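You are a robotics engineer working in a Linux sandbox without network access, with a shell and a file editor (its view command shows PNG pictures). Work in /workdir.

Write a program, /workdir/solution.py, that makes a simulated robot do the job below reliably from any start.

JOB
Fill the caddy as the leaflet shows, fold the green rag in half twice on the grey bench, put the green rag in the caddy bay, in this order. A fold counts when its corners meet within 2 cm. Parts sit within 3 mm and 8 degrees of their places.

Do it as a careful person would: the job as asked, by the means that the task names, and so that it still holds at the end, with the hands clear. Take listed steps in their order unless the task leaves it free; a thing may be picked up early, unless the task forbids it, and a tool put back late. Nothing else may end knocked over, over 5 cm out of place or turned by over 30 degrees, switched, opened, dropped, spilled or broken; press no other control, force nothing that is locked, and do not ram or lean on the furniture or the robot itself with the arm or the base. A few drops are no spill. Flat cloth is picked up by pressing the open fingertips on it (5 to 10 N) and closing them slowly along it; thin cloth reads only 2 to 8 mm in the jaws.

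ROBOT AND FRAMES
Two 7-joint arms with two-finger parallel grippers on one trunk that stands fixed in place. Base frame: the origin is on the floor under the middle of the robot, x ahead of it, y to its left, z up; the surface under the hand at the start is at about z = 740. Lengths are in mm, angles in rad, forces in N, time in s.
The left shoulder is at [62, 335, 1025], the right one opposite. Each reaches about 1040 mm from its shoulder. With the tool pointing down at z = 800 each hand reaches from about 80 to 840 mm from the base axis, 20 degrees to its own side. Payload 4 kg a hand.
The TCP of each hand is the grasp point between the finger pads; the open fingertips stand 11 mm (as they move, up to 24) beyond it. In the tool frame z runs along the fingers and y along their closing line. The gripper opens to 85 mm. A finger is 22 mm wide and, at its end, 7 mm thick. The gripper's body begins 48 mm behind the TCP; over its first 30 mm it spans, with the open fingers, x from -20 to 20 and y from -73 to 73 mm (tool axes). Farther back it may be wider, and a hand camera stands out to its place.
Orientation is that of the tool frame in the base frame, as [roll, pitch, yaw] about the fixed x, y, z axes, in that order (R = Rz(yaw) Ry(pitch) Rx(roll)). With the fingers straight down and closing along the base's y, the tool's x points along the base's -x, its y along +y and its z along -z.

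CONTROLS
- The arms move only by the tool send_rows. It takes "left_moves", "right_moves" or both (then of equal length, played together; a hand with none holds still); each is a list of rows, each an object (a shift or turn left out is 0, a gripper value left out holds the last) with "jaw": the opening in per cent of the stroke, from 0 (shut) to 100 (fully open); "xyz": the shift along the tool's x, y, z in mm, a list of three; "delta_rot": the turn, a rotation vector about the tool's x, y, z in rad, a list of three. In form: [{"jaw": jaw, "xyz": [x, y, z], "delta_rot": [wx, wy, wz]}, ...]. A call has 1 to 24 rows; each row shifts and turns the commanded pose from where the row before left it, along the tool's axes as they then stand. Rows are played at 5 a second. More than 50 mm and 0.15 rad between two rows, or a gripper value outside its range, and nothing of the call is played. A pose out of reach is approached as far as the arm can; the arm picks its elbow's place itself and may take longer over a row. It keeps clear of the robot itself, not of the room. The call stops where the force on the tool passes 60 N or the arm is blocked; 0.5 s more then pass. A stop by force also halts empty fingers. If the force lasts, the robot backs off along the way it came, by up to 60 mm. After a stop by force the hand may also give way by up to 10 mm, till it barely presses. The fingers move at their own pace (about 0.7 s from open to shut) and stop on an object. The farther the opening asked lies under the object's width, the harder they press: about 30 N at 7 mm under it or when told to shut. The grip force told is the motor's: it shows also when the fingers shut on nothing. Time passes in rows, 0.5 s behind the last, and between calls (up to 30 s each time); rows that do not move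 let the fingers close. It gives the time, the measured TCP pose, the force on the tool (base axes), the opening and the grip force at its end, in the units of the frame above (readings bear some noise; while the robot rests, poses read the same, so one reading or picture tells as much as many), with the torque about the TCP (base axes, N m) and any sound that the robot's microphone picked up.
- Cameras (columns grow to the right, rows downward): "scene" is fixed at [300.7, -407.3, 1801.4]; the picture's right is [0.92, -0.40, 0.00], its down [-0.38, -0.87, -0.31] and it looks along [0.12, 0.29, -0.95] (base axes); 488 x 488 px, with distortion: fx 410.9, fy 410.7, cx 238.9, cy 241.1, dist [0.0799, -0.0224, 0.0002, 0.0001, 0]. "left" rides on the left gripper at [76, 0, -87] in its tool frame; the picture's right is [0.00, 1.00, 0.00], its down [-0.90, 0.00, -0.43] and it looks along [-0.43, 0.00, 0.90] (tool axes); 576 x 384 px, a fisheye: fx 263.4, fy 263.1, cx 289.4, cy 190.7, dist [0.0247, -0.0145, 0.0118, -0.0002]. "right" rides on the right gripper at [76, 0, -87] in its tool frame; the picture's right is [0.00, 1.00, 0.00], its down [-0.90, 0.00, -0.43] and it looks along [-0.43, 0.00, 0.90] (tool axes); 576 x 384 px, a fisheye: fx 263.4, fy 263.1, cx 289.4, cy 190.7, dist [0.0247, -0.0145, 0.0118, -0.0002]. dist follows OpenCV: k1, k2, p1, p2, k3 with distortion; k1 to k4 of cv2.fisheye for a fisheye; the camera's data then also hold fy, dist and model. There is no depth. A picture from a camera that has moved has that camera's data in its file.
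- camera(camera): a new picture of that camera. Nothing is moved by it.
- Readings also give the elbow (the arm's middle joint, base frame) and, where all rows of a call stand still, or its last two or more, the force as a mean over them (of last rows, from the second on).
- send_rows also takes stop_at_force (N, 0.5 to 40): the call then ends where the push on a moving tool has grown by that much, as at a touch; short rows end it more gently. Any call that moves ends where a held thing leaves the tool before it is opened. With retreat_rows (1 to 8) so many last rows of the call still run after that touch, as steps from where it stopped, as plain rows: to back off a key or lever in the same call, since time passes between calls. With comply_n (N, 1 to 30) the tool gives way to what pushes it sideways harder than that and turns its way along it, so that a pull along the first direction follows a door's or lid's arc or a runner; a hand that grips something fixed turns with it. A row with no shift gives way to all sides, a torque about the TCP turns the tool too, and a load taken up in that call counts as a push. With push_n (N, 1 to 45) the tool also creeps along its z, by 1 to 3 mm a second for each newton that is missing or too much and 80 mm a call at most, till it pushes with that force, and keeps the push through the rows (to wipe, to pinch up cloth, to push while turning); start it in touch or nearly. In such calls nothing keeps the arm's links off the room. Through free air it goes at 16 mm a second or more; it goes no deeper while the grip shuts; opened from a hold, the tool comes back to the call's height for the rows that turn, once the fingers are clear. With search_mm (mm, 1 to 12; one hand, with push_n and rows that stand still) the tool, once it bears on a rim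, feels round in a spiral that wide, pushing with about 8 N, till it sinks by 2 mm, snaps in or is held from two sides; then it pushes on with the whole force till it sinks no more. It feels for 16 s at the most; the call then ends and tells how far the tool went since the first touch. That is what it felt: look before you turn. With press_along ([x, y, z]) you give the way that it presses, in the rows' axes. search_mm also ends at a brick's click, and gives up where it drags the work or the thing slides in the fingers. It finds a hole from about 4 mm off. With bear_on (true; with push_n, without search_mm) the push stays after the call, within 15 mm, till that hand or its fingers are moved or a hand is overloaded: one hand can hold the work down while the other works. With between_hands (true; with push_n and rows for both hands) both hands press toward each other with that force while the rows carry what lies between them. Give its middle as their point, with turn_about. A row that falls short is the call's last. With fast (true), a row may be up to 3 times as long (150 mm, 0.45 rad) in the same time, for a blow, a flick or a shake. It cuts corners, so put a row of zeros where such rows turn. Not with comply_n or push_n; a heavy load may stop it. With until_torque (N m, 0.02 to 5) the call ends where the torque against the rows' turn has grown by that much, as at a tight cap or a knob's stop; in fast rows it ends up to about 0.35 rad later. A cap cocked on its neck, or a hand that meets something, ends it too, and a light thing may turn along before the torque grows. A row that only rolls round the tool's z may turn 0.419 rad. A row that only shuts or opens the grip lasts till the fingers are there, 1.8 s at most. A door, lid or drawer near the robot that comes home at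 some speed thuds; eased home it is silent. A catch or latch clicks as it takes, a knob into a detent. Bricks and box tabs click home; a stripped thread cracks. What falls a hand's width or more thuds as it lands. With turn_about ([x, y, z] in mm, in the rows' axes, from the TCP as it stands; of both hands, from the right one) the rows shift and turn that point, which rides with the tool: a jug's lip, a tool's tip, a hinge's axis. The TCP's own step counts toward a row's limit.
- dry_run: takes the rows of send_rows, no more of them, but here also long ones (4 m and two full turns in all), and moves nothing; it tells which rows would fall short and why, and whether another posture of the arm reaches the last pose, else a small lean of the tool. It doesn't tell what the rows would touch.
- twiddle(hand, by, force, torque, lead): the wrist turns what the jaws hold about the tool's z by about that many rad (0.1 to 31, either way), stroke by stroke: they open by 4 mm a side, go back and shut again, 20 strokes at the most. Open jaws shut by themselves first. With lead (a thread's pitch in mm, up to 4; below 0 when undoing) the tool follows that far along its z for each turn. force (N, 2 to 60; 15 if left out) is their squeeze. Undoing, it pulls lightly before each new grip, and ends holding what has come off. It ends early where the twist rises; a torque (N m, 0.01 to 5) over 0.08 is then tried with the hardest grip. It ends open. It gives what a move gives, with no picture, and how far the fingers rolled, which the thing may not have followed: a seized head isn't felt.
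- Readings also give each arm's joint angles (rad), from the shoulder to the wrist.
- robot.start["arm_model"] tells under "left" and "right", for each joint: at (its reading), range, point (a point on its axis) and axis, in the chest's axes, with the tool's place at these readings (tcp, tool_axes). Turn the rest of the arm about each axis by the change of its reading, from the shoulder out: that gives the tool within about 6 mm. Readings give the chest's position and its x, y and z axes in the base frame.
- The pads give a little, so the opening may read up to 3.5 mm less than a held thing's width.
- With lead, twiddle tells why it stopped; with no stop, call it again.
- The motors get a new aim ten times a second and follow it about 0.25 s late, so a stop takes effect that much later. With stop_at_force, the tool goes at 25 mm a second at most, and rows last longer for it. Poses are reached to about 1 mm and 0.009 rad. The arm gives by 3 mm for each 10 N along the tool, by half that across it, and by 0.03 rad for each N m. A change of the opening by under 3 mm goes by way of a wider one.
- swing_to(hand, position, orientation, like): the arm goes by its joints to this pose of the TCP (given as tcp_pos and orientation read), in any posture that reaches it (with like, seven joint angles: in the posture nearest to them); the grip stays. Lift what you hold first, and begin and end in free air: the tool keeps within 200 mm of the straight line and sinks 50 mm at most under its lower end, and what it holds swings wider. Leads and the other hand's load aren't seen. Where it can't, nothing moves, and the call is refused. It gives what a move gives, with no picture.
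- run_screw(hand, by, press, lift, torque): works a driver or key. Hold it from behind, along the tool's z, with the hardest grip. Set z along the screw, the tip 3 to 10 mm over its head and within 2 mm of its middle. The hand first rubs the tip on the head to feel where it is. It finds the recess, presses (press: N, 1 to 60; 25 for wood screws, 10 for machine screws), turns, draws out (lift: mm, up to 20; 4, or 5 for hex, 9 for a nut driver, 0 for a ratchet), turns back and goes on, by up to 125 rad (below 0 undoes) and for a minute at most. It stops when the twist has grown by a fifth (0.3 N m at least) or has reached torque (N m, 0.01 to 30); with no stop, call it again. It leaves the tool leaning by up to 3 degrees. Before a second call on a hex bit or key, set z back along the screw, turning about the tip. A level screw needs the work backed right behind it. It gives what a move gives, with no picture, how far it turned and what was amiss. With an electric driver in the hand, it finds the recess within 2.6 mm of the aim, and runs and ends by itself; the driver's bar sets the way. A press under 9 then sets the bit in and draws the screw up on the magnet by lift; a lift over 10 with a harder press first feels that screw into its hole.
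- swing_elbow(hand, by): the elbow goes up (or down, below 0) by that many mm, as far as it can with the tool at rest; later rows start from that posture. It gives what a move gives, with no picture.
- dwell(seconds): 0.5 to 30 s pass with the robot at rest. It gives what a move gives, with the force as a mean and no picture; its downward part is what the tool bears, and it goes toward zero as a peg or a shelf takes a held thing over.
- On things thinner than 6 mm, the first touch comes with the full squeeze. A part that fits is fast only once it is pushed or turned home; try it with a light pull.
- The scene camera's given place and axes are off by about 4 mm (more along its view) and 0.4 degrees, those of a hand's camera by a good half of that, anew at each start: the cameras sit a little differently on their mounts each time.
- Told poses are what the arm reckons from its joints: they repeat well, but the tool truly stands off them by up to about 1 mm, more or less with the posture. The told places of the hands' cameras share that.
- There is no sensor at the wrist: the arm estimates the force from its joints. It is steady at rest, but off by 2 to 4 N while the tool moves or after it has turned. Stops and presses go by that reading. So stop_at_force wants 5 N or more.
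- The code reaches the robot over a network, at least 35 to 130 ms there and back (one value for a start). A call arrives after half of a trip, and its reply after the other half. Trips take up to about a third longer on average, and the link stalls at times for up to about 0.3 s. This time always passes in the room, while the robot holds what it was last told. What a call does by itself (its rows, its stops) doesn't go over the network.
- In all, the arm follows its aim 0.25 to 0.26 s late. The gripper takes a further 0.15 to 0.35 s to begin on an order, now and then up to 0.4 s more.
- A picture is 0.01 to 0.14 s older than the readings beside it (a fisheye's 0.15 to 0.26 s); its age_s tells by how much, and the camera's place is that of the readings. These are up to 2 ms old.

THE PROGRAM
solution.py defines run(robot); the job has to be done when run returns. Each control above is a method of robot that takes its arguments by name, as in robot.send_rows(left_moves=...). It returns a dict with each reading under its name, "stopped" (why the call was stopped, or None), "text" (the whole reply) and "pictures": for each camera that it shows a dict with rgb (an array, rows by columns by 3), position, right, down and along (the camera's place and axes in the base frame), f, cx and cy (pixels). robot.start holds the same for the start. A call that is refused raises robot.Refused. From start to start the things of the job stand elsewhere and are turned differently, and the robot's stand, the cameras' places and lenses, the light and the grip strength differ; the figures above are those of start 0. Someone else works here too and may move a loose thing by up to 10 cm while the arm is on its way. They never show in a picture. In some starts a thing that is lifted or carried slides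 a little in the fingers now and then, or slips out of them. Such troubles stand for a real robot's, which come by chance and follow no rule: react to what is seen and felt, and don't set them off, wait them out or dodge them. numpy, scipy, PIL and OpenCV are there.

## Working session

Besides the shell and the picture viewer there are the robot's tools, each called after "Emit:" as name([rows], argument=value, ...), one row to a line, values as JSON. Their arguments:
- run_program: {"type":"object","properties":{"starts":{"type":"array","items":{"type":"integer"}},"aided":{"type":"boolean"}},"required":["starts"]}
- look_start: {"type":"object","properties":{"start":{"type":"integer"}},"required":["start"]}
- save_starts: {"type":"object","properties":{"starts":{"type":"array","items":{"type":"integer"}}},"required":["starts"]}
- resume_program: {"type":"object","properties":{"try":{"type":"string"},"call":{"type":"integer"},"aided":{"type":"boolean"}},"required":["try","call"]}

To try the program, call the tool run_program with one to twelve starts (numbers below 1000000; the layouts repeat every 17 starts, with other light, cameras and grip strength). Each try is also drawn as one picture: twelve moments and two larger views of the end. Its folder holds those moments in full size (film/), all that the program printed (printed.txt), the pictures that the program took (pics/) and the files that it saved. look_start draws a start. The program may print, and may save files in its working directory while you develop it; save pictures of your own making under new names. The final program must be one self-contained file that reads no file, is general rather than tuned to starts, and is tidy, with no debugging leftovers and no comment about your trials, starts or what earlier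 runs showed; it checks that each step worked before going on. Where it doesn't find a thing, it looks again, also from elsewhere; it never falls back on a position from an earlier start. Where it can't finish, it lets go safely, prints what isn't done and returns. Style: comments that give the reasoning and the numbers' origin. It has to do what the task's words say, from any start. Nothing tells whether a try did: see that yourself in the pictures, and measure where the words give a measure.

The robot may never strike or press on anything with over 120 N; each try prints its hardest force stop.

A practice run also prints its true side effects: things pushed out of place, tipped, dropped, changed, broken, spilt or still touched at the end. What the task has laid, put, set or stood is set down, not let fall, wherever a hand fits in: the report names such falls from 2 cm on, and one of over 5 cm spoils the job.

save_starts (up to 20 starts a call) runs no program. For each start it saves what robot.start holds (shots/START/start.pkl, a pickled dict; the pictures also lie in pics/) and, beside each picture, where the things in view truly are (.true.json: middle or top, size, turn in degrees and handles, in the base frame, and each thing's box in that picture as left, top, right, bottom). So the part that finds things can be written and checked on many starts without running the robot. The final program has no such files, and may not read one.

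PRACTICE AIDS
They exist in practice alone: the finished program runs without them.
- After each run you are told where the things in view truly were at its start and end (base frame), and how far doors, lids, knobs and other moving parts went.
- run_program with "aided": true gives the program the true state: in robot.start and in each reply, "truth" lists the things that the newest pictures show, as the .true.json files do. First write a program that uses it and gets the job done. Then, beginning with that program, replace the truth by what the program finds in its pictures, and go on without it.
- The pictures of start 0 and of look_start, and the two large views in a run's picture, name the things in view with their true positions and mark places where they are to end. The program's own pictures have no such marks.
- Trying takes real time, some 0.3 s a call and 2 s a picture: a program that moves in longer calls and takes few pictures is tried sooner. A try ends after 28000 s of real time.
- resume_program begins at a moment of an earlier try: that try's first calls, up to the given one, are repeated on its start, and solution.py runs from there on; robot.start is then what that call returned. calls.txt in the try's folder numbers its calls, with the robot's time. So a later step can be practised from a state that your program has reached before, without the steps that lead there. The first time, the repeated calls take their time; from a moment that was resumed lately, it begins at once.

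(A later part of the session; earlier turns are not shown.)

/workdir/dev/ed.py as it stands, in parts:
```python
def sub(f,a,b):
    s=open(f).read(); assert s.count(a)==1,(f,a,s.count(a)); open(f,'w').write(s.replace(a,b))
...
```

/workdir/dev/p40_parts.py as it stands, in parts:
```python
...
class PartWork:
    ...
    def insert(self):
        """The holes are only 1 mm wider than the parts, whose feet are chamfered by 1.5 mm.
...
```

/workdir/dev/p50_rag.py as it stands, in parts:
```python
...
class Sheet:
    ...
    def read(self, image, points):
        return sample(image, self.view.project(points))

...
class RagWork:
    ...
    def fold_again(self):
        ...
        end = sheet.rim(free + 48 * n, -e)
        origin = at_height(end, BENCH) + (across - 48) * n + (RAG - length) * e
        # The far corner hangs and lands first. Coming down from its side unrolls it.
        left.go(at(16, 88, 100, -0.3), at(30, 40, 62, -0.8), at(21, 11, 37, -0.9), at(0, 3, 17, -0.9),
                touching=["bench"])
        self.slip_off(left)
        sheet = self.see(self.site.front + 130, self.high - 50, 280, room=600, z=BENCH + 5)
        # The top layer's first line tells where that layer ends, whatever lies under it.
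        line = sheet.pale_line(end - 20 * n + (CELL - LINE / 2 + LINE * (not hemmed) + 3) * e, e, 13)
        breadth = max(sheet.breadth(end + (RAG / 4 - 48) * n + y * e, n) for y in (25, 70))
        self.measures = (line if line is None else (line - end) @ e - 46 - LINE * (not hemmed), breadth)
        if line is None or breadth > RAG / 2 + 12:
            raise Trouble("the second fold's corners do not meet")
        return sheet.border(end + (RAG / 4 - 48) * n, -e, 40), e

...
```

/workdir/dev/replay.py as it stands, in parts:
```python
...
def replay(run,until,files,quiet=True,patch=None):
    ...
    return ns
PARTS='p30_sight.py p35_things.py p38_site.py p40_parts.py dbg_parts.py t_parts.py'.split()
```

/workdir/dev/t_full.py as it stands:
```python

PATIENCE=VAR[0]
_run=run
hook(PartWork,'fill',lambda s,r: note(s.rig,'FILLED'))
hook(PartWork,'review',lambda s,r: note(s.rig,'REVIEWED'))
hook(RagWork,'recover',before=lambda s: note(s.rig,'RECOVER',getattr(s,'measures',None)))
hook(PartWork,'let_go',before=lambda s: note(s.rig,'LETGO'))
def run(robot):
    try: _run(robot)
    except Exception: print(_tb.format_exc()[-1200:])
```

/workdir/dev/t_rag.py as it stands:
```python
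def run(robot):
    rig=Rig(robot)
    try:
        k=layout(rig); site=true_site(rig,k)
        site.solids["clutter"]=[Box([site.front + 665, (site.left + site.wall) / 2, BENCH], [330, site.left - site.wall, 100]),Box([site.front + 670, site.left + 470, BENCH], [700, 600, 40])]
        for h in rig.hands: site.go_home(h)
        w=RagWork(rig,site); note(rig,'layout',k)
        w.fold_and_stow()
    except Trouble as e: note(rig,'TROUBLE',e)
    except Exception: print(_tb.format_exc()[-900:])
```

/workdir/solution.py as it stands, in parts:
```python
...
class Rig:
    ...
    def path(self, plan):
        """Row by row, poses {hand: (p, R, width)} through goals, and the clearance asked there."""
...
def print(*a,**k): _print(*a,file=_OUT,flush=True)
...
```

```bash
cd /workdir/dev; export OMP_NUM_THREADS=1; sed -i "s/except Trouble as e: note(rig,'TROUBLE',e)/except Trouble as e: note(rig,'TROUBLE',e,getattr(w,'measures',None))/" t_rag.py; ./var.sh "[0]" p30_sight.py p35_things.py p38_site.py p50_rag.py dbg_rag.py t_site.py t_rag.py; for k in 10 13 14; do ls ../runs/055_start$k | grep v0 | tr '\n' ' '; echo; done; python3 fake.py 10 055_start10/v008 055_start10/v009 055_start10/v010 055_start10/v011 | tail -3;  python3 fake.py 13 055_start13/v007 055_start13/v008 055_start13/v009 055_start13/v010 | tail -3; python3 fake.py 14 055_start14/v007 055_start14/v008 055_start14/v009 055_start14/v010 | tail -3; cd ..; python3 tmp/seq2.py 3 400 130 055_start10:9,10,11 055_start13:8,9,10
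```

```text
v001_8l.pkl v002_18r.pkl v003_27l.pkl v004_44r.pkl v005_59r.pkl v006_76r.pkl v007_94l.pkl v008_110l.pkl v009_125l.pkl v010_131l.pkl v011_137l.pkl v012_145l.pkl v013_155r.pkl v014_170r.pkl v015_185r.pkl v016_198r.pkl 
v001_9l.pkl v002_19r.pkl v003_28l.pkl v004_38r.pkl v005_55r.pkl v006_73l.pkl v007_91l.pkl v008_106l.pkl v009_112l.pkl v010_118l.pkl v011_126l.pkl v012_143l.pkl v013_153r.pkl v014_168r.pkl v015_191l.pkl v016_201r.pkl v017_218r.pkl 
v001_8l.pkl v002_18r.pkl v003_27l.pkl v004_38r.pkl v005_53r.pkl v006_70r.pkl v007_86l.pkl v008_101l.pkl v009_107l.pkl v010_113l.pkl v011_121l.pkl v012_133r.pkl v013_148r.pkl v014_163r.pkl v015_181l.pkl v016_191r.pkl v017_206r.pkl v018_221r.pkl v019_236r.pkl v020_253r.pkl 
[32 v3 t=68] off fixed-moved [-3, -152, -134] max 156 x [1, 2, 1, -4] y [-79, 77, 75, -74] z [1, 133, 139, 3]
[35 v4 t=71] TROUBLE the second fold's corners do not meet (None, 145.5)

[39 v4 t=81] OVER jut 53 2.6
[53 v8 t=102] TROUBLE the caddy is not in view (np.float64(-0.9999999999999787), 147.5)

[45 v5 t=94] STOWED max 20 x [5, 0, -4, -2] y [9, -8, -9, 9] z [1, 8, 4, 3] centre [-41.3 685.6  -7. ] None 0.24
[48 v6 t=98] TROUBLE the rag is not all in the bay (138.814453125, 121.10591888427734, np.float64(0.9232506949638748))
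```

View /workdir/tmp/a.png

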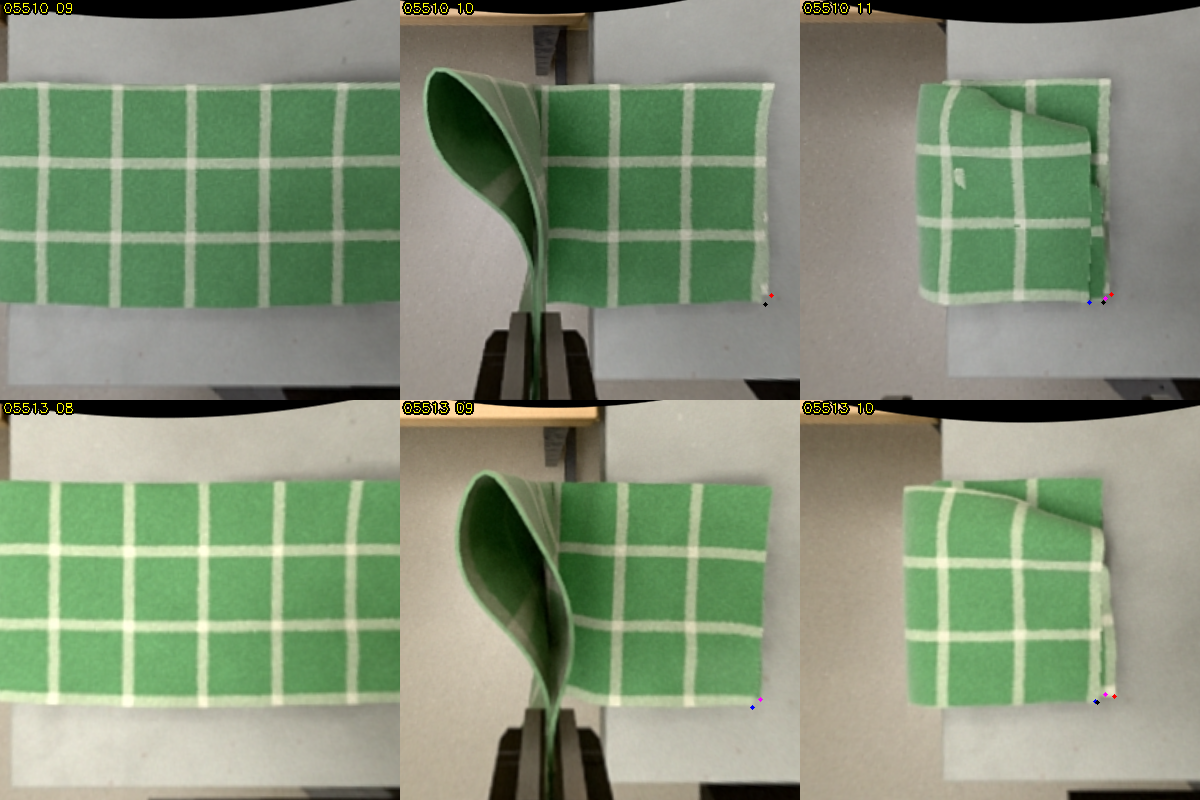

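```bash
cd /workdir/dev; python3 - <<'E'
from ed import *
sub('p50_rag.py',"LINE * (not hemmed) + 3) * e, e, 13)","LINE * (not hemmed) + 6) * e, e, 13)")
E
./var.sh "[1150]" p30_sight.py p35_things.py p38_site.py p40_parts.py p50_rag.py p60_run.py dbg_rag.py dbg_parts.py t_full.py; export OMP_NUM_THREADS=1; cat > /tmp/rp.py <<'E'
import sys; sys.path.insert(0,'/workdir/dev')
from replay import *
def patch(ns): ns['VAR']=[1400]
try: ns=replay(sys.argv[1],45,['p30_sight.py','p35_things.py','p38_site.py','p40_parts.py','p50_rag.py','p60_run.py','dbg_rag.py','dbg_parts.py','t_full.py'],quiet=False,patch=patch)
except Exception as e: print('EXC',repr(e))
E
python3 /tmp/rp.py 043_start25 2>&1 | tail; python3 -c "
import os; os.chdir('/tmp'); ns={}; exec(open('/workdir/solution.py').read(),ns); print(ns['PATIENCE'],ns['run'])"
```

```text
[38 v10 t=76] site 356 505 -745 cad [0.7,0.5] -0.4 [0.1,0.5,1.0,-0.7,1.1,0.3]
[39 v10 t=78] RECOVER None
not done, as the rag is nowhere to be seen: clear the rag off the caddy; fill the caddy; fold the rag twice and put it in the bay; check the filled caddy
1150 <function run at 0x7f3437a15b20>
```

Emit:
run_program(starts=[34,36,37,38,40,43,44,45,47,48,49,50], aided=true)

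```text
start 34: the program ran to its end; ended at 826 s after 366 calls; force stops 0; side effects: none; picture: runs/059_start34/film.png
truly, at the start (base frame, mm): paint caddy middle [492.0, -81.0, 757.0], turned -95.0 degrees; orange dropper bottle middle [410.0, -421.0, 787.0], turned -20.0 degrees; brown dropper bottle middle [363.0, -315.0, 779.0], turned 171.0 degrees; grey dropper bottle middle [343.0, -450.0, 779.0], turned -26.0 degrees; yellow pigment jar middle [598.0, -497.0, 761.0], turned -53.0 degrees; white rinsing cup middle [408.0, -501.0, 772.0], turned 14.0 degrees; red stippling brush middle [460.0, -385.0, 818.0], turned -90.0 degrees; green rag middle [520.0, 229.0, 759.0], its own corners [[514.0, 293.0, 763.0], [443.0, 257.0, 745.0], [611.0, 113.0, 741.0], [623.0, 260.0, 741.0]], 35% lying open; grey bench top [725.0, -20.0, 740.0], turned -90.0 degrees; caddy bay top [487.0, -143.0, 746.0], turned -95.0 degrees; bottle board middle [465.0, -385.0, 753.0], turned -90.0 degrees; paint caddy leaflet middle [811.0, -142.0, 873.0], turned -83.0 degrees
truly, at the end (base frame, mm): paint caddy middle [492.0, -81.0, 757.0], turned -95.0 degrees; orange dropper bottle middle [439.0, 59.0, 785.0], turned 70.0 degrees; brown dropper bottle middle [505.0, 54.0, 785.0], turned -98.0 degrees; grey dropper bottle middle [570.0, 48.0, 785.0], turned 94.0 degrees; yellow pigment jar middle [451.0, 0.0, 767.0], turned -97.0 degrees; white rinsing cup middle [548.0, -8.0, 774.0], turned -43.0 degrees; red stippling brush middle [493.0, -25.0, 816.0], turned -14.0 degrees; green rag middle [491.0, -138.0, 754.0], its own corners [[426.0, -60.0, 748.0], [432.0, -61.0, 752.0], [431.0, -75.0, 747.0], [435.0, -64.0, 747.0]], 25% lying open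; grey bench top [725.0, -20.0, 740.0], turned -90.0 degrees; caddy bay top [487.0, -143.0, 746.0], turned -95.0 degrees; bottle board middle [465.0, -385.0, 753.0], turned -90.0 degrees

start 36: the simulator could not run this start; take another

start 37: the program ran to its end; ended at 927 s after 409 calls; force stops 0; side effects: none; picture: runs/059_start37/film.png
truly, at the start (base frame, mm): paint caddy middle [438.0, -218.0, 757.0], turned 102.0 degrees; orange dropper bottle middle [605.0, -649.0, 779.0], turned -97.0 degrees; brown dropper bottle middle [558.0, -640.0, 779.0], turned 130.0 degrees; grey dropper bottle middle [295.0, -559.0, 779.0], turned -57.0 degrees; yellow pigment jar middle [430.0, -565.0, 769.0], turned -8.0 degrees; white rinsing cup middle [289.0, -496.0, 768.0], turned 7.0 degrees; red stippling brush middle [438.0, -521.0, 818.0], turned -87.0 degrees; green rag middle [492.0, 45.0, 761.0], its own corners [[470.0, 107.0, 741.0], [407.0, 51.0, 743.0], [452.0, 25.0, 779.0], [575.0, 111.0, 741.0]], 24% lying open; grey bench top [675.0, -170.0, 740.0], turned -90.0 degrees; caddy bay top [425.0, -158.0, 746.0], turned 102.0 degrees; bottle board middle [443.0, -521.0, 753.0], turned -87.0 degrees
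truly, at the end (base frame, mm): paint caddy middle [438.0, -218.0, 757.0], turned 102.0 degrees; orange dropper bottle middle [530.0, -339.0, 785.0], turned 158.0 degrees; brown dropper bottle middle [465.0, -351.0, 785.0], turned 24.0 degrees; grey dropper bottle middle [400.0, -365.0, 785.0], turned 48.0 degrees; yellow pigment jar middle [501.0, -286.0, 767.0], turned -82.0 degrees; white rinsing cup middle [407.0, -305.0, 774.0], turned -53.0 degrees; red stippling brush middle [453.0, -272.0, 816.0], turned 2.0 degrees; green rag middle [427.0, -151.0, 752.0], its own corners [[347.0, -96.0, 750.0], [351.0, -92.0, 747.0], [357.0, -88.0, 748.0], [349.0, -93.0, 749.0]], 26% lying open; grey bench top [675.0, -170.0, 740.0], turned -90.0 degrees; caddy bay top [425.0, -158.0, 746.0], turned 102.0 degrees; paint caddy leaflet middle [762.0, -254.0, 873.0], turned -90.0 degrees; bottle board middle [443.0, -521.0, 753.0], turned -87.0 degrees

start 38: the program ran to its end; ended at 1210 s after 550 calls; force stops 0; side effects: none; picture: runs/059_start38/film.png
truly, at the start (base frame, mm): paint caddy middle [414.0, -33.0, 757.0], turned 79.0 degrees; orange dropper bottle middle [464.0, -411.0, 779.0], turned 81.0 degrees; brown dropper bottle middle [418.0, -601.0, 779.0], turned -125.0 degrees; grey dropper bottle middle [543.0, -604.0, 779.0], turned 169.0 degrees; yellow pigment jar middle [254.0, -303.0, 758.0], turned 90.0 degrees; white rinsing cup middle [488.0, -343.0, 768.0], turned -117.0 degrees; red stippling brush middle [358.0, -353.0, 818.0], turned -87.0 degrees; green rag middle [429.0, 209.0, 768.0], its own corners [[410.0, 240.0, 741.0], [353.0, 148.0, 742.0], [389.0, 221.0, 813.0], [519.0, 241.0, 742.0]], 20% lying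 open; grey bench top [625.0, -20.0, 740.0], turned -90.0 degrees; caddy bay top [426.0, 28.0, 746.0], turned 79.0 degrees; bottle board middle [363.0, -353.0, 753.0], turned -87.0 degrees; paint caddy leaflet middle [701.0, -119.0, 873.0], turned -96.0 degrees
truly, at the end (base frame, mm): paint caddy middle [428.0, 7.0, 757.0], turned 83.0 degrees; orange dropper bottle middle [477.0, -136.0, 785.0], turned -24.0 degrees; brown dropper bottle middle [410.0, -128.0, 785.0], turned 157.0 degrees; grey dropper bottle middle [345.0, -120.0, 785.0], turned 144.0 degrees; yellow pigment jar middle [466.0, -77.0, 767.0], turned 166.0 degrees; white rinsing cup middle [371.0, -65.0, 774.0], turned 92.0 degrees; red stippling brush middle [425.0, -50.0, 816.0], turned 5.0 degrees; green rag middle [510.0, 387.0, 744.0], its own corners [[581.0, 255.0, 756.0], [371.0, 241.0, 741.0], [378.0, 535.0, 748.0], [566.0, 514.0, 744.0]], 80% lying open; grey bench top [625.0, -20.0, 740.0], turned -90.0 degrees; caddy bay top [436.0, 68.0, 746.0], turned 83.0 degrees; bottle board middle [443.0, -307.0, 753.0], turned -95.0 degrees; paint caddy leaflet middle [701.0, -119.0, 873.0], turned -96.0 degrees

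start 40: the simulator could not run this start; take another

start 43: the program ran to its end; ended at 1280 s after 547 calls; force stops 0; side effects: none; picture: runs/059_start43/film.png
truly, at the start (base frame, mm): paint caddy middle [487.0, -159.0, 757.0], turned 96.0 degrees; orange dropper bottle middle [662.0, -601.0, 779.0], turned 110.0 degrees; brown dropper bottle middle [588.0, -422.0, 779.0], turned -178.0 degrees; grey dropper bottle middle [615.0, -541.0, 779.0], turned 129.0 degrees; yellow pigment jar middle [367.0, -532.0, 761.0], turned 3.0 degrees; white rinsing cup middle [344.0, -448.0, 768.0], turned -86.0 degrees; red stippling brush middle [460.0, -485.0, 818.0], turned -90.0 degrees; green rag middle [528.0, 107.0, 758.0], its own corners [[538.0, 132.0, 741.0], [416.0, 115.0, 741.0], [555.0, 15.0, 777.0], [631.0, 128.0, 741.0]], 34% lying open; caddy bay top [480.0, -97.0, 746.0], turned 96.0 degrees; bottle board middle [465.0, -485.0, 753.0], turned -90.0 degrees; paint caddy leaflet middle [739.0, -217.0, 873.0], turned -86.0 degrees
truly, at the end (base frame, mm): paint caddy middle [487.0, -159.0, 757.0], turned 96.0 degrees; orange dropper bottle middle [567.0, -287.0, 785.0], turned 110.0 degrees; brown dropper bottle middle [501.0, -295.0, 785.0], turned 77.0 degrees; grey dropper bottle middle [436.0, -301.0, 785.0], turned 24.0 degrees; yellow pigment jar middle [543.0, -231.0, 767.0], turned -72.0 degrees; white rinsing cup middle [448.0, -241.0, 774.0], turned -131.0 degrees; red stippling brush middle [497.0, -215.0, 816.0], turned -90.0 degrees; green rag middle [578.0, 209.0, 748.0], its own corners [[628.0, 387.0, 749.0], [599.0, 111.0, 754.0], [406.0, 122.0, 742.0], [585.0, 132.0, 744.0]], 33% lying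 open; caddy bay top [480.0, -97.0, 746.0], turned 96.0 degrees; bottle board middle [465.0, -485.0, 753.0], turned -90.0 degrees; paint caddy leaflet middle [739.0, -217.0, 873.0], turned -86.0 degrees

start 44: the program ran to its end; ended at 846 s after 387 calls; force stops 0; side effects: none; picture: runs/059_start44/film.png
truly, at the start (base frame, mm): paint caddy middle [469.0, -215.0, 757.0], turned -79.0 degrees; orange dropper bottle middle [382.0, -634.0, 787.0], turned -115.0 degrees; brown dropper bottle middle [538.0, -566.0, 779.0], turned 158.0 degrees; grey dropper bottle middle [296.0, -470.0, 779.0], turned 39.0 degrees; yellow pigment jar middle [440.0, -551.0, 769.0], turned 130.0 degrees; white rinsing cup middle [345.0, -707.0, 772.0], turned -6.0 degrees; red stippling brush middle [416.0, -593.0, 818.0], turned -93.0 degrees; green rag middle [450.0, 39.0, 764.0], its own corners [[456.0, 72.0, 741.0], [363.0, 25.0, 741.0], [389.0, 52.0, 790.0], [538.0, 79.0, 741.0]], 19% lying open; grey bench top [675.0, -220.0, 740.0], turned -90.0 degrees; caddy bay top [481.0, -276.0, 746.0], turned -79.0 degrees; bottle board middle [421.0, -594.0, 753.0], turned -93.0 degrees
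truly, at the end (base frame, mm): paint caddy middle [469.0, -215.0, 757.0], turned -79.0 degrees; orange dropper bottle middle [378.0, -94.0, 785.0], turned -41.0 degrees; brown dropper bottle middle [444.0, -82.0, 785.0], turned -38.0 degrees; grey dropper bottle middle [509.0, -69.0, 785.0], turned 54.0 degrees; yellow pigment jar middle [408.0, -148.0, 767.0], turned -170.0 degrees; white rinsing cup middle [502.0, -130.0, 774.0], turned -102.0 degrees; red stippling brush middle [455.0, -162.0, 816.0], turned -93.0 degrees; green rag middle [483.0, -268.0, 752.0], its own corners [[390.0, -222.0, 747.0], [410.0, -214.0, 748.0], [405.0, -218.0, 747.0], [394.0, -221.0, 749.0]], 26% lying open; grey bench top [675.0, -220.0, 740.0], turned -90.0 degrees; caddy bay top [481.0, -276.0, 746.0], turned -79.0 degrees; paint caddy leaflet middle [762.0, -332.0, 873.0], turned -86.0 degrees

start 45: the program ran to its end; ended at 1215 s after 524 calls; force stops 0; side effects: none; picture: runs/059_start45/film.png
truly, at the start (base frame, mm): paint caddy middle [535.0, -97.0, 757.0], turned -99.0 degrees; orange dropper bottle middle [681.0, -437.0, 779.0], turned 11.0 degrees; brown dropper bottle middle [653.0, -518.0, 779.0], turned 106.0 degrees; grey dropper bottle middle [386.0, -511.0, 779.0], turned 7.0 degrees; yellow pigment jar middle [423.0, -411.0, 761.0], turned 65.0 degrees; white rinsing cup middle [413.0, -589.0, 768.0], turned 54.0 degrees; red stippling brush middle [537.0, -488.0, 818.0], turned -87.0 degrees; green rag middle [552.0, 155.0, 762.0], its own corners [[527.0, 211.0, 759.0], [487.0, 166.0, 741.0], [561.0, 141.0, 794.0], [658.0, 171.0, 741.0]], 24% lying open; grey bench top [775.0, -120.0, 740.0], turned -90.0 degrees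; caddy bay top [525.0, -158.0, 746.0], turned -99.0 degrees; bottle board middle [542.0, -488.0, 753.0], turned -87.0 degrees; paint caddy leaflet middle [825.0, -234.0, 873.0], turned -91.0 degrees
truly, at the end (base frame, mm): paint caddy middle [535.0, -96.0, 757.0], turned -99.0 degrees; orange dropper bottle middle [493.0, 48.0, 785.0], turned 26.0 degrees; brown dropper bottle middle [558.0, 38.0, 785.0], turned 106.0 degrees; grey dropper bottle middle [623.0, 28.0, 785.0], turned -113.0 degrees; yellow pigment jar middle [501.0, -12.0, 767.0], turned 126.0 degrees; white rinsing cup middle [596.0, -27.0, 774.0], turned -96.0 degrees; red stippling brush middle [540.0, -40.0, 816.0], turned -87.0 degrees; green rag middle [638.0, 267.0, 747.0], its own corners [[581.0, 348.0, 745.0], [645.0, 138.0, 741.0], [648.0, 105.0, 742.0], [594.0, 350.0, 741.0]], 35% lying open; grey bench top [775.0, -120.0, 740.0], turned -90.0 degrees; caddy bay top [525.0, -158.0, 746.0], turned -99.0 degrees; bottle board middle [542.0, -488.0, 753.0], turned -87.0 degrees

start 47: the program ran to its end; ended at 1312 s after 535 calls; force stops 0; side effects: none; picture: runs/059_start47/film.png
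truly, at the start (base frame, mm): paint caddy middle [386.0, -132.0, 757.0], turned 111.0 degrees; orange dropper bottle middle [481.0, -621.0, 779.0], turned -28.0 degrees; brown dropper bottle middle [489.0, -397.0, 779.0], turned -45.0 degrees; grey dropper bottle middle [247.0, -415.0, 779.0], turned -87.0 degrees; yellow pigment jar middle [370.0, -505.0, 769.0], turned -92.0 degrees; white rinsing cup middle [522.0, -494.0, 768.0], turned 79.0 degrees; red stippling brush middle [350.0, -447.0, 818.0], turned -94.0 degrees; green rag middle [415.0, 176.0, 764.0], its own corners [[432.0, 211.0, 741.0], [338.0, 187.0, 741.0], [344.0, 195.0, 778.0], [511.0, 211.0, 741.0]], 19% lying open; grey bench top [625.0, -70.0, 740.0], turned -90.0 degrees; caddy bay top [364.0, -74.0, 746.0], turned 111.0 degrees; bottle board middle [355.0, -448.0, 753.0], turned -94.0 degrees; paint caddy leaflet middle [711.0, -179.0, 873.0], turned -76.0 degrees
truly, at the end (base frame, mm): paint caddy middle [385.0, -132.0, 757.0], turned 111.0 degrees; orange dropper bottle middle [494.0, -236.0, 785.0], turned -178.0 degrees; brown dropper bottle middle [433.0, -260.0, 785.0], turned -30.0 degrees; grey dropper bottle middle [371.0, -282.0, 785.0], turned -42.0 degrees; yellow pigment jar middle [458.0, -189.0, 767.0], turned -136.0 degrees; white rinsing cup middle [367.0, -222.0, 774.0], turned -56.0 degrees; red stippling brush middle [409.0, -184.0, 816.0], turned -170.0 degrees; green rag middle [557.0, 234.0, 746.0], its own corners [[383.0, 122.0, 749.0], [637.0, 139.0, 760.0], [559.0, 395.0, 750.0], [581.0, 172.0, 744.0]], 43% lying open; grey bench top [625.0, -70.0, 740.0], turned -90.0 degrees; caddy bay top [364.0, -74.0, 746.0], turned 111.0 degrees; bottle board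 middle [355.0, -448.0, 753.0], turned -94.0 degrees; paint caddy leaflet middle [711.0, -179.0, 873.0], turned -76.0 degrees

start 48: the program ran to its end; ended at 1163 s after 515 calls; force stops 0; side effects: none; picture: runs/059_start48/film.png
truly, at the start (base frame, mm): paint caddy middle [512.0, -195.0, 757.0], turned -91.0 degrees; orange dropper bottle middle [613.0, -445.0, 779.0], turned 31.0 degrees; brown dropper bottle middle [634.0, -731.0, 779.0], turned 31.0 degrees; grey dropper bottle middle [658.0, -603.0, 779.0], turned -88.0 degrees; yellow pigment jar middle [422.0, -460.0, 761.0], turned -178.0 degrees; white rinsing cup middle [503.0, -712.0, 768.0], turned -146.0 degrees; red stippling brush middle [510.0, -535.0, 818.0], turned -90.0 degrees; green rag middle [501.0, 127.0, 763.0], its own corners [[530.0, 159.0, 741.0], [412.0, 129.0, 741.0], [480.0, 184.0, 763.0], [598.0, 123.0, 741.0]], 21% lying open; grey bench top [775.0, -170.0, 740.0], turned -90.0 degrees; caddy bay top [511.0, -257.0, 746.0], turned -91.0 degrees; bottle board middle [515.0, -535.0, 753.0], turned -90.0 degrees
truly, at the end (base frame, mm): paint caddy middle [512.0, -195.0, 757.0], turned -91.0 degrees; orange dropper bottle middle [447.0, -58.0, 785.0], turned -14.0 degrees; brown dropper bottle middle [513.0, -59.0, 785.0], turned -89.0 degrees; grey dropper bottle middle [579.0, -59.0, 785.0], turned -58.0 degrees; yellow pigment jar middle [464.0, -117.0, 767.0], turned 2.0 degrees; white rinsing cup middle [560.0, -118.0, 774.0], turned 19.0 degrees; red stippling brush middle [508.0, -139.0, 816.0], turned -90.0 degrees; green rag middle [615.0, 330.0, 756.0], its own corners [[668.0, 378.0, 749.0], [683.0, 385.0, 743.0], [667.0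, 400.0, 741.0], [669.0, 401.0, 744.0]], 16% lying open; grey bench top [775.0, -170.0, 740.0], turned -90.0 degrees; caddy bay top [511.0, -257.0, 746.0], turned -91.0 degrees; bottle board middle [515.0, -536.0, 753.0], turned -90.0 degrees

start 49: the program ran to its end; ended at 886 s after 421 calls; force stops 0; side effects: none; picture: runs/059_start49/film.png
truly, at the start (base frame, mm): paint caddy middle [530.0, -130.0, 757.0], turned 178.0 degrees; orange dropper bottle middle [611.0, -354.0, 779.0], turned 115.0 degrees; brown dropper bottle middle [606.0, -607.0, 779.0], turned 170.0 degrees; grey dropper bottle middle [417.0, -558.0, 779.0], turned 130.0 degrees; yellow pigment jar middle [669.0, -472.0, 761.0], turned -139.0 degrees; white rinsing cup middle [393.0, -398.0, 768.0], turned 77.0 degrees; red stippling brush middle [510.0, -435.0, 818.0], turned -90.0 degrees; green rag middle [539.0, 184.0, 759.0], its own corners [[556.0, 240.0, 746.0], [454.0, 213.0, 743.0], [617.0, 201.0, 762.0], [638.0, 213.0, 741.0]], 25% lying open; grey bench top [775.0, -70.0, 740.0], turned -90.0 degrees; caddy bay top [468.0, -128.0, 746.0], turned 178.0 degrees; bottle board middle [515.0, -435.0, 753.0], turned -90.0 degrees
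truly, at the end (base frame, mm): paint caddy middle [530.0, -130.0, 757.0], turned 178.0 degrees; orange dropper bottle middle [668.0, -68.0, 785.0], turned 169.0 degrees; brown dropper bottle middle [666.0, -134.0, 785.0], turned 156.0 degrees; grey dropper bottle middle [664.0, -201.0, 785.0], turned -75.0 degrees; yellow pigment jar middle [608.0, -84.0, 767.0], turned -87.0 degrees; white rinsing cup middle [606.0, -181.0, 774.0], turned -87.0 degrees; red stippling brush middle [586.0, -127.0, 816.0], turned -90.0 degrees; green rag middle [460.0, -119.0, 752.0], its own corners [[393.0, -190.0, 747.0], [389.0, -186.0, 747.0], [395.0, -190.0, 753.0], [398.0, -185.0, 764.0]], 26% lying open; grey bench top [775.0, -70.0, 740.0], turned -90.0 degrees; caddy bay top [468.0, -128.0, 746.0], turned 178.0 degrees; bottle board middle [515.0, -435.0, 753.0], turned -90.0 degrees

start 50: the program ran to its end; ended at 806 s after 366 calls; force stops 0; side effects: none; picture: runs/059_start50/film.png
truly, at the start (base frame, mm): paint caddy middle [547.0, -159.0, 757.0], turned -97.0 degrees; orange dropper bottle middle [576.0, -569.0, 787.0], turned 160.0 degrees; brown dropper bottle middle [667.0, -427.0, 779.0], turned 165.0 degrees; grey dropper bottle middle [424.0, -454.0, 779.0], turned -42.0 degrees; yellow pigment jar middle [401.0, -384.0, 761.0], turned 25.0 degrees; white rinsing cup middle [407.0, -533.0, 768.0], turned 120.0 degrees; red stippling brush middle [525.0, -473.0, 818.0], turned -95.0 degrees; green rag middle [552.0, 158.0, 764.0], its own corners [[588.0, 192.0, 741.0], [449.0, 188.0, 771.0], [495.0, 206.0, 770.0], [658.0, 164.0, 741.0]], 23% lying open; grey bench top [775.0, -120.0, 740.0], turned -90.0 degrees;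 caddy bay top [540.0, -221.0, 746.0], turned -97.0 degrees; bottle board middle [530.0, -474.0, 753.0], turned -95.0 degrees
truly, at the end (base frame, mm): paint caddy middle [547.0, -159.0, 757.0], turned -97.0 degrees; orange dropper bottle middle [498.0, -15.0, 785.0], turned 159.0 degrees; brown dropper bottle middle [564.0, -23.0, 785.0], turned 165.0 degrees; grey dropper bottle middle [628.0, -31.0, 785.0], turned -177.0 degrees; yellow pigment jar middle [510.0, -75.0, 767.0], turned 100.0 degrees; white rinsing cup middle [605.0, -86.0, 774.0], turned -15.0 degrees; red stippling brush middle [550.0, -103.0, 816.0], turned -95.0 degrees; green rag middle [534.0, -217.0, 751.0], its own corners [[463.0, -149.0, 756.0], [466.0, -145.0, 756.0], [466.0, -146.0, 747.0], [483.0, -142.0, 760.0]], 26% lying open; grey bench top [775.0, -120.0, 740.0], turned -90.0 degrees; caddy bay top [540.0, -221.0, 746.0], turned -97.0 degrees; bottle board middle [530.0, -473.0, 753.0], turned -95.0 degrees
```

```bash
cd /workdir; cat tmp/rb.py; for s in 34 37 38 43 44; do echo "== $s"; grep -v -E "^\[[0-9]+ v[0-9]+ t=[0-9]+\]  ?(creep|held (True|False)|check|plan)" runs/059_start$s/out.txt | sed -n '1,/FILLED/p' | cut -c1-220; done
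```

```text
import sys,glob,re
for d in sorted(glob.glob(f'/workdir/runs/{sys.argv[1]}_start*'),key=lambda s:int(s.split('start')[1])):
    out=[]
    for l in open(d+'/out.txt'):
        l=l.rstrip(); m=re.match(r'\[(\d+) v(\d+) t=(\d+)\] (.*)',l)
        if not m: out.append('{'+l.strip()[:90]+'}'); continue
        n,v,t,s=m.groups()
        if s.startswith('layout'): continue
        if s.startswith('pinch'): s=re.sub(r' w| c',' ',s[6:]).replace('6.5 ','').replace('L ','L').replace('R ','R'); out.append(s+';')
        elif s.startswith('laid'): p=s.split(); out.append(f'{p[0]} {p[2]} {p[4]} |')
        elif s.startswith(('held','off','QUARTER','STOWED','stroked','unstroked')) and len(sys.argv)<3: out.append(s.split()[0]+' '+re.search(r'max (\d+)',s)[1]+(' '+s[s.index('centre'):s.index(' None')] if 'centre' in s else ''))
        else: out.append(f'<{t}s v{v} {s[:110]}>'.replace(', ',','))
    print(d.split('/')[-1],' '.join(out))
== 34
[39 v10 t=83] site 306 603 -640 cad [-0.1,-0.8] -0.2 [-0.6,2.8,-1.5,-1.1,-1.3,-0.8]
[43 v11 t=90] CLEAR 0
[55 v15 t=105] found gre 0.55 [1,0,0] 0/0 bro 0.69 [1,0,0] 0/0 ora 0.68 [1,1,0] 0/0 bru 0.78 [0,0,0] 0/0 cup 0.85 [1,0,-1] 14/13 jar 0.71 [1,0,0] 0/0
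[165 v32 t=307] found cup 0.82 [1,1,0] 0/0 jar 0.72 [1,0,0] 0/0
[208 v38 t=391] FILLED
== 37
[36 v10 t=77] site 258 455 -795 cad [0.2,0.3] -0.4 [0.1,2.4,1.5,-1.5,1.4,1.4]
[48 v11 t=108] pinch 6.5 L w4.4 c2@40
[56 v11 t=130] CLEAR 1
[68 v15 t=143] found gre 0.50 [0,0,0] 0/0 bro 0.64 [0,0,0] 0/0 ora 0.67 [0,1,0] 0/0 bru 0.80 [0,0,0] 0/0 cup 0.64 [0,0,0] 0/0 jar 0.74 [0,1,0] 0/0
[206 v33 t=392] FILLED
== 38
[39 v10 t=88] site 207 604 -640 cad [1.9,-0.4] 0.1 [-0.9,1.3,2.3,0.2,1.3,0.4]
[51 v11 t=118] pinch 6.5 L w6.0 c2@40
[59 v11 t=139] CLEAR 1
[71 v15 t=152] found gre 0.53 [1,1,0] 0/0 bro 0.76 [1,1,0] 0/0 ora 0.71 [1,1,0] 0/0 bru 0.71 [1,0,0] 0/0 cup 0.69 [1,1,0] 0/0 jar 0.74 [2,0,0] 88/90
trying again: the brown bottle or the caddy is not where it was
trying again: the orange bottle is not where it was
[126 v24 t=259] LETGO
[142 v28 t=286] found ora 0.49 [0,1,0] 0/0 bru 0.80 [0,1,0] 0/6 cup 0.70 [1,1,0] 0/0 jar 0.77 [1,0,-1] 87/90
[193 v34 t=396]  GAUGE [0.0,0.0,103.6] > [-6.7,-0.2,103.3] [3.7,0.1] err [-1,1,0] 3/3
trying again: the cup is not where it was
[208 v37 t=422] LETGO
[224 v41 t=449] found cup 0.74 [1,1,0] 0/0 jar 0.64 [2,0,0] 91/90
[277 v49 t=559] found jar 0.75 [1,-1,-1] 91/90
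  !290 STOP stopped in row 1 (right hand): the held thing left the tool; the commanded pose is now the measured one
trying again: stopped in row 1 (right hand): the held thing left the tool; the commanded pose is now the measured one
[290 v50 t=595] LETGO
[305 v54 t=618] found jar 0.54 [2,2,1] 92/90
[334 v59 t=687] found jar 0.71 [1,-1,0] 89/90
[364 v64 t=759] found jar 0.63 [1,-1,0] 0/0
[387 v67 t=802] FILLED
== 43
[38 v10 t=80] site 306 504 -744 cad [-0.4,-0.3] 0.2 [2.4,1.2,-4.9,0.1,-1.7,-0.5]
[50 v11 t=109] pinch 6.5 L w5.8 c2@40
[58 v11 t=131] CLEAR 1
[70 v15 t=144] found gre 0.45 [1,0,0] 0/0 bro 0.72 [0,0,0] 0/0 ora 0.67 [1,-1,0] 0/0 bru 0.78 [0,0,0] 0/0 cup 0.70 [1,0,0] 0/0 jar 0.77 [0,0,0] 0/0
[76 v17 t=168] found gre 0.40 [0,0,0] 0/0
[210 v35 t=408] FILLED
== 44
[36 v10 t=78] site 258 403 -844 cad [1.0,-0.0] -0.3 [1.3,2.9,-2.3,-1.9,0.2,0.7]
[40 v11 t=85] CLEAR 0
[52 v15 t=100] found gre 0.48 [1,0,0] 0/0 bro 0.64 [1,0,0] 0/0 ora 0.64 [0,0,0] 0/0 bru 0.78 [0,0,0] 0/0 cup 0.79 [1,1,-1] 13/13 jar 0.76 [0,0,0] 0/0
[167 v32 t=304] found cup 0.78 [1,0,0] 0/0 jar 0.77 [0,0,0] 0/0
[212 v38 t=381] FILLED
```

```bash
cd /workdir; for s in 45 47 48 49 50; do echo "== $s"; grep -v -E "^\[[0-9]+ v[0-9]+ t=[0-9]+\] +(creep|held (True|False)|check|plan)" runs/059_start$s/out.txt | sed -n '1,/FILLED/p' | cut -c1-220; done; ls runs | grep 059
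```

```text
== 45
[39 v10 t=79] site 355 503 -746 cad [-0.9,0.4] -0.4 [-1.6,0.2,-3.0,-0.6,-0.8,-0.5]
[43 v11 t=85] CLEAR 0
[55 v15 t=100] found gre 0.54 [1,0,0] 0/0 bro 0.61 [0,0,0] 0/0 ora 0.63 [0,0,0] 0/0 bru 0.76 [0,-1,0] 0/0 cup 0.80 [1,0,0] 0/0 jar 0.67 [0,0,0] 0/0
[190 v33 t=327] FILLED
== 47
[38 v10 t=85] site 207 553 -694 cad [1.7,-0.8] -0.5 [-2.1,-0.9,0.7,-1.4,-0.1,1.1]
[42 v11 t=92] CLEAR 0
[55 v15 t=107] found gre 0.50 [0,0,0] 0/0 bro 0.70 [0,0,0] 0/0 ora 0.77 [-1,0,0] 0/0 bru 0.79 [0,0,0] 0/0 cup 0.80 [0,1,0] 0/0 jar 0.84 [0,0,0] 0/0
  !166 STOP stopped in row 3 (right hand): it sank and bears again, or is held from two sides; the commanded pose is now the measured one
  !166 ['the right tool went since the first touch: [-1.8, -0.3, -13.9]']
[197 v33 t=362] FILLED
== 48
[37 v10 t=78] site 357 454 -795 cad [0.7,-0.1] 0.5 [0.2,1.2,-1.6,-0.1,-0.8,0.6]
[41 v11 t=84] CLEAR 0
[53 v15 t=98] found gre 0.49 [1,1,0] 0/0 bro 0.74 [0,0,0] 0/0 ora 0.78 [0,0,0] 0/0 bru 0.77 [1,0,0] 0/0 cup 0.82 [0,0,0] 0/0 jar 0.65 [1,0,0] 0/0
[190 v33 t=321] FILLED
== 49
[38 v10 t=77] site 355 553 -695 cad [-0.6,-0.3] 0.0 [-0.1,1.3,-1.2,1.1,0.4,1.7]
[42 v11 t=82] CLEAR 0
[54 v15 t=95] found gre 0.57 [0,1,0] 0/0 bro 0.80 [0,0,0] 0/0 ora 0.77 [-1,1,0] 0/0 bru 0.78 [0,0,0] 0/0 cup 0.73 [-1,1,0] 0/0 jar 0.58 [-1,0,0] 0/0
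  !179 STOP stopped in row 16 (right hand): the held thing left the tool; the commanded pose is now the measured one
  !179 ['heard: thud']
trying again: stopped in row 16 (right hand): the held thing left the tool; the commanded pose is now the measured one
[179 v31 t=297] LETGO
[193 v35 t=314] found jar 0.61 [-2,0,0] 0/0
[215 v38 t=349] FILLED
== 50
[38 v10 t=81] site 356 504 -744 cad [0.0,0.4] 0.2 [1.9,-1.4,-7.0,0.5,0.8,-0.2]
[42 v11 t=86] CLEAR 0
[54 v15 t=100] found gre 0.46 [1,1,0] 0/0 bro 0.70 [0,1,0] 0/0 ora 0.79 [1,1,0] 0/0 bru 0.77 [0,1,0] 0/0 cup 0.84 [1,1,0] 0/0 jar 0.74 [0,1,0] 0/0
[185 v33 t=322] FILLED
059_start34
059_start36
059_start37
059_start38
059_start40
059_start43
059_start44
059_start45
059_start47
059_start48
059_start49
059_start50
```

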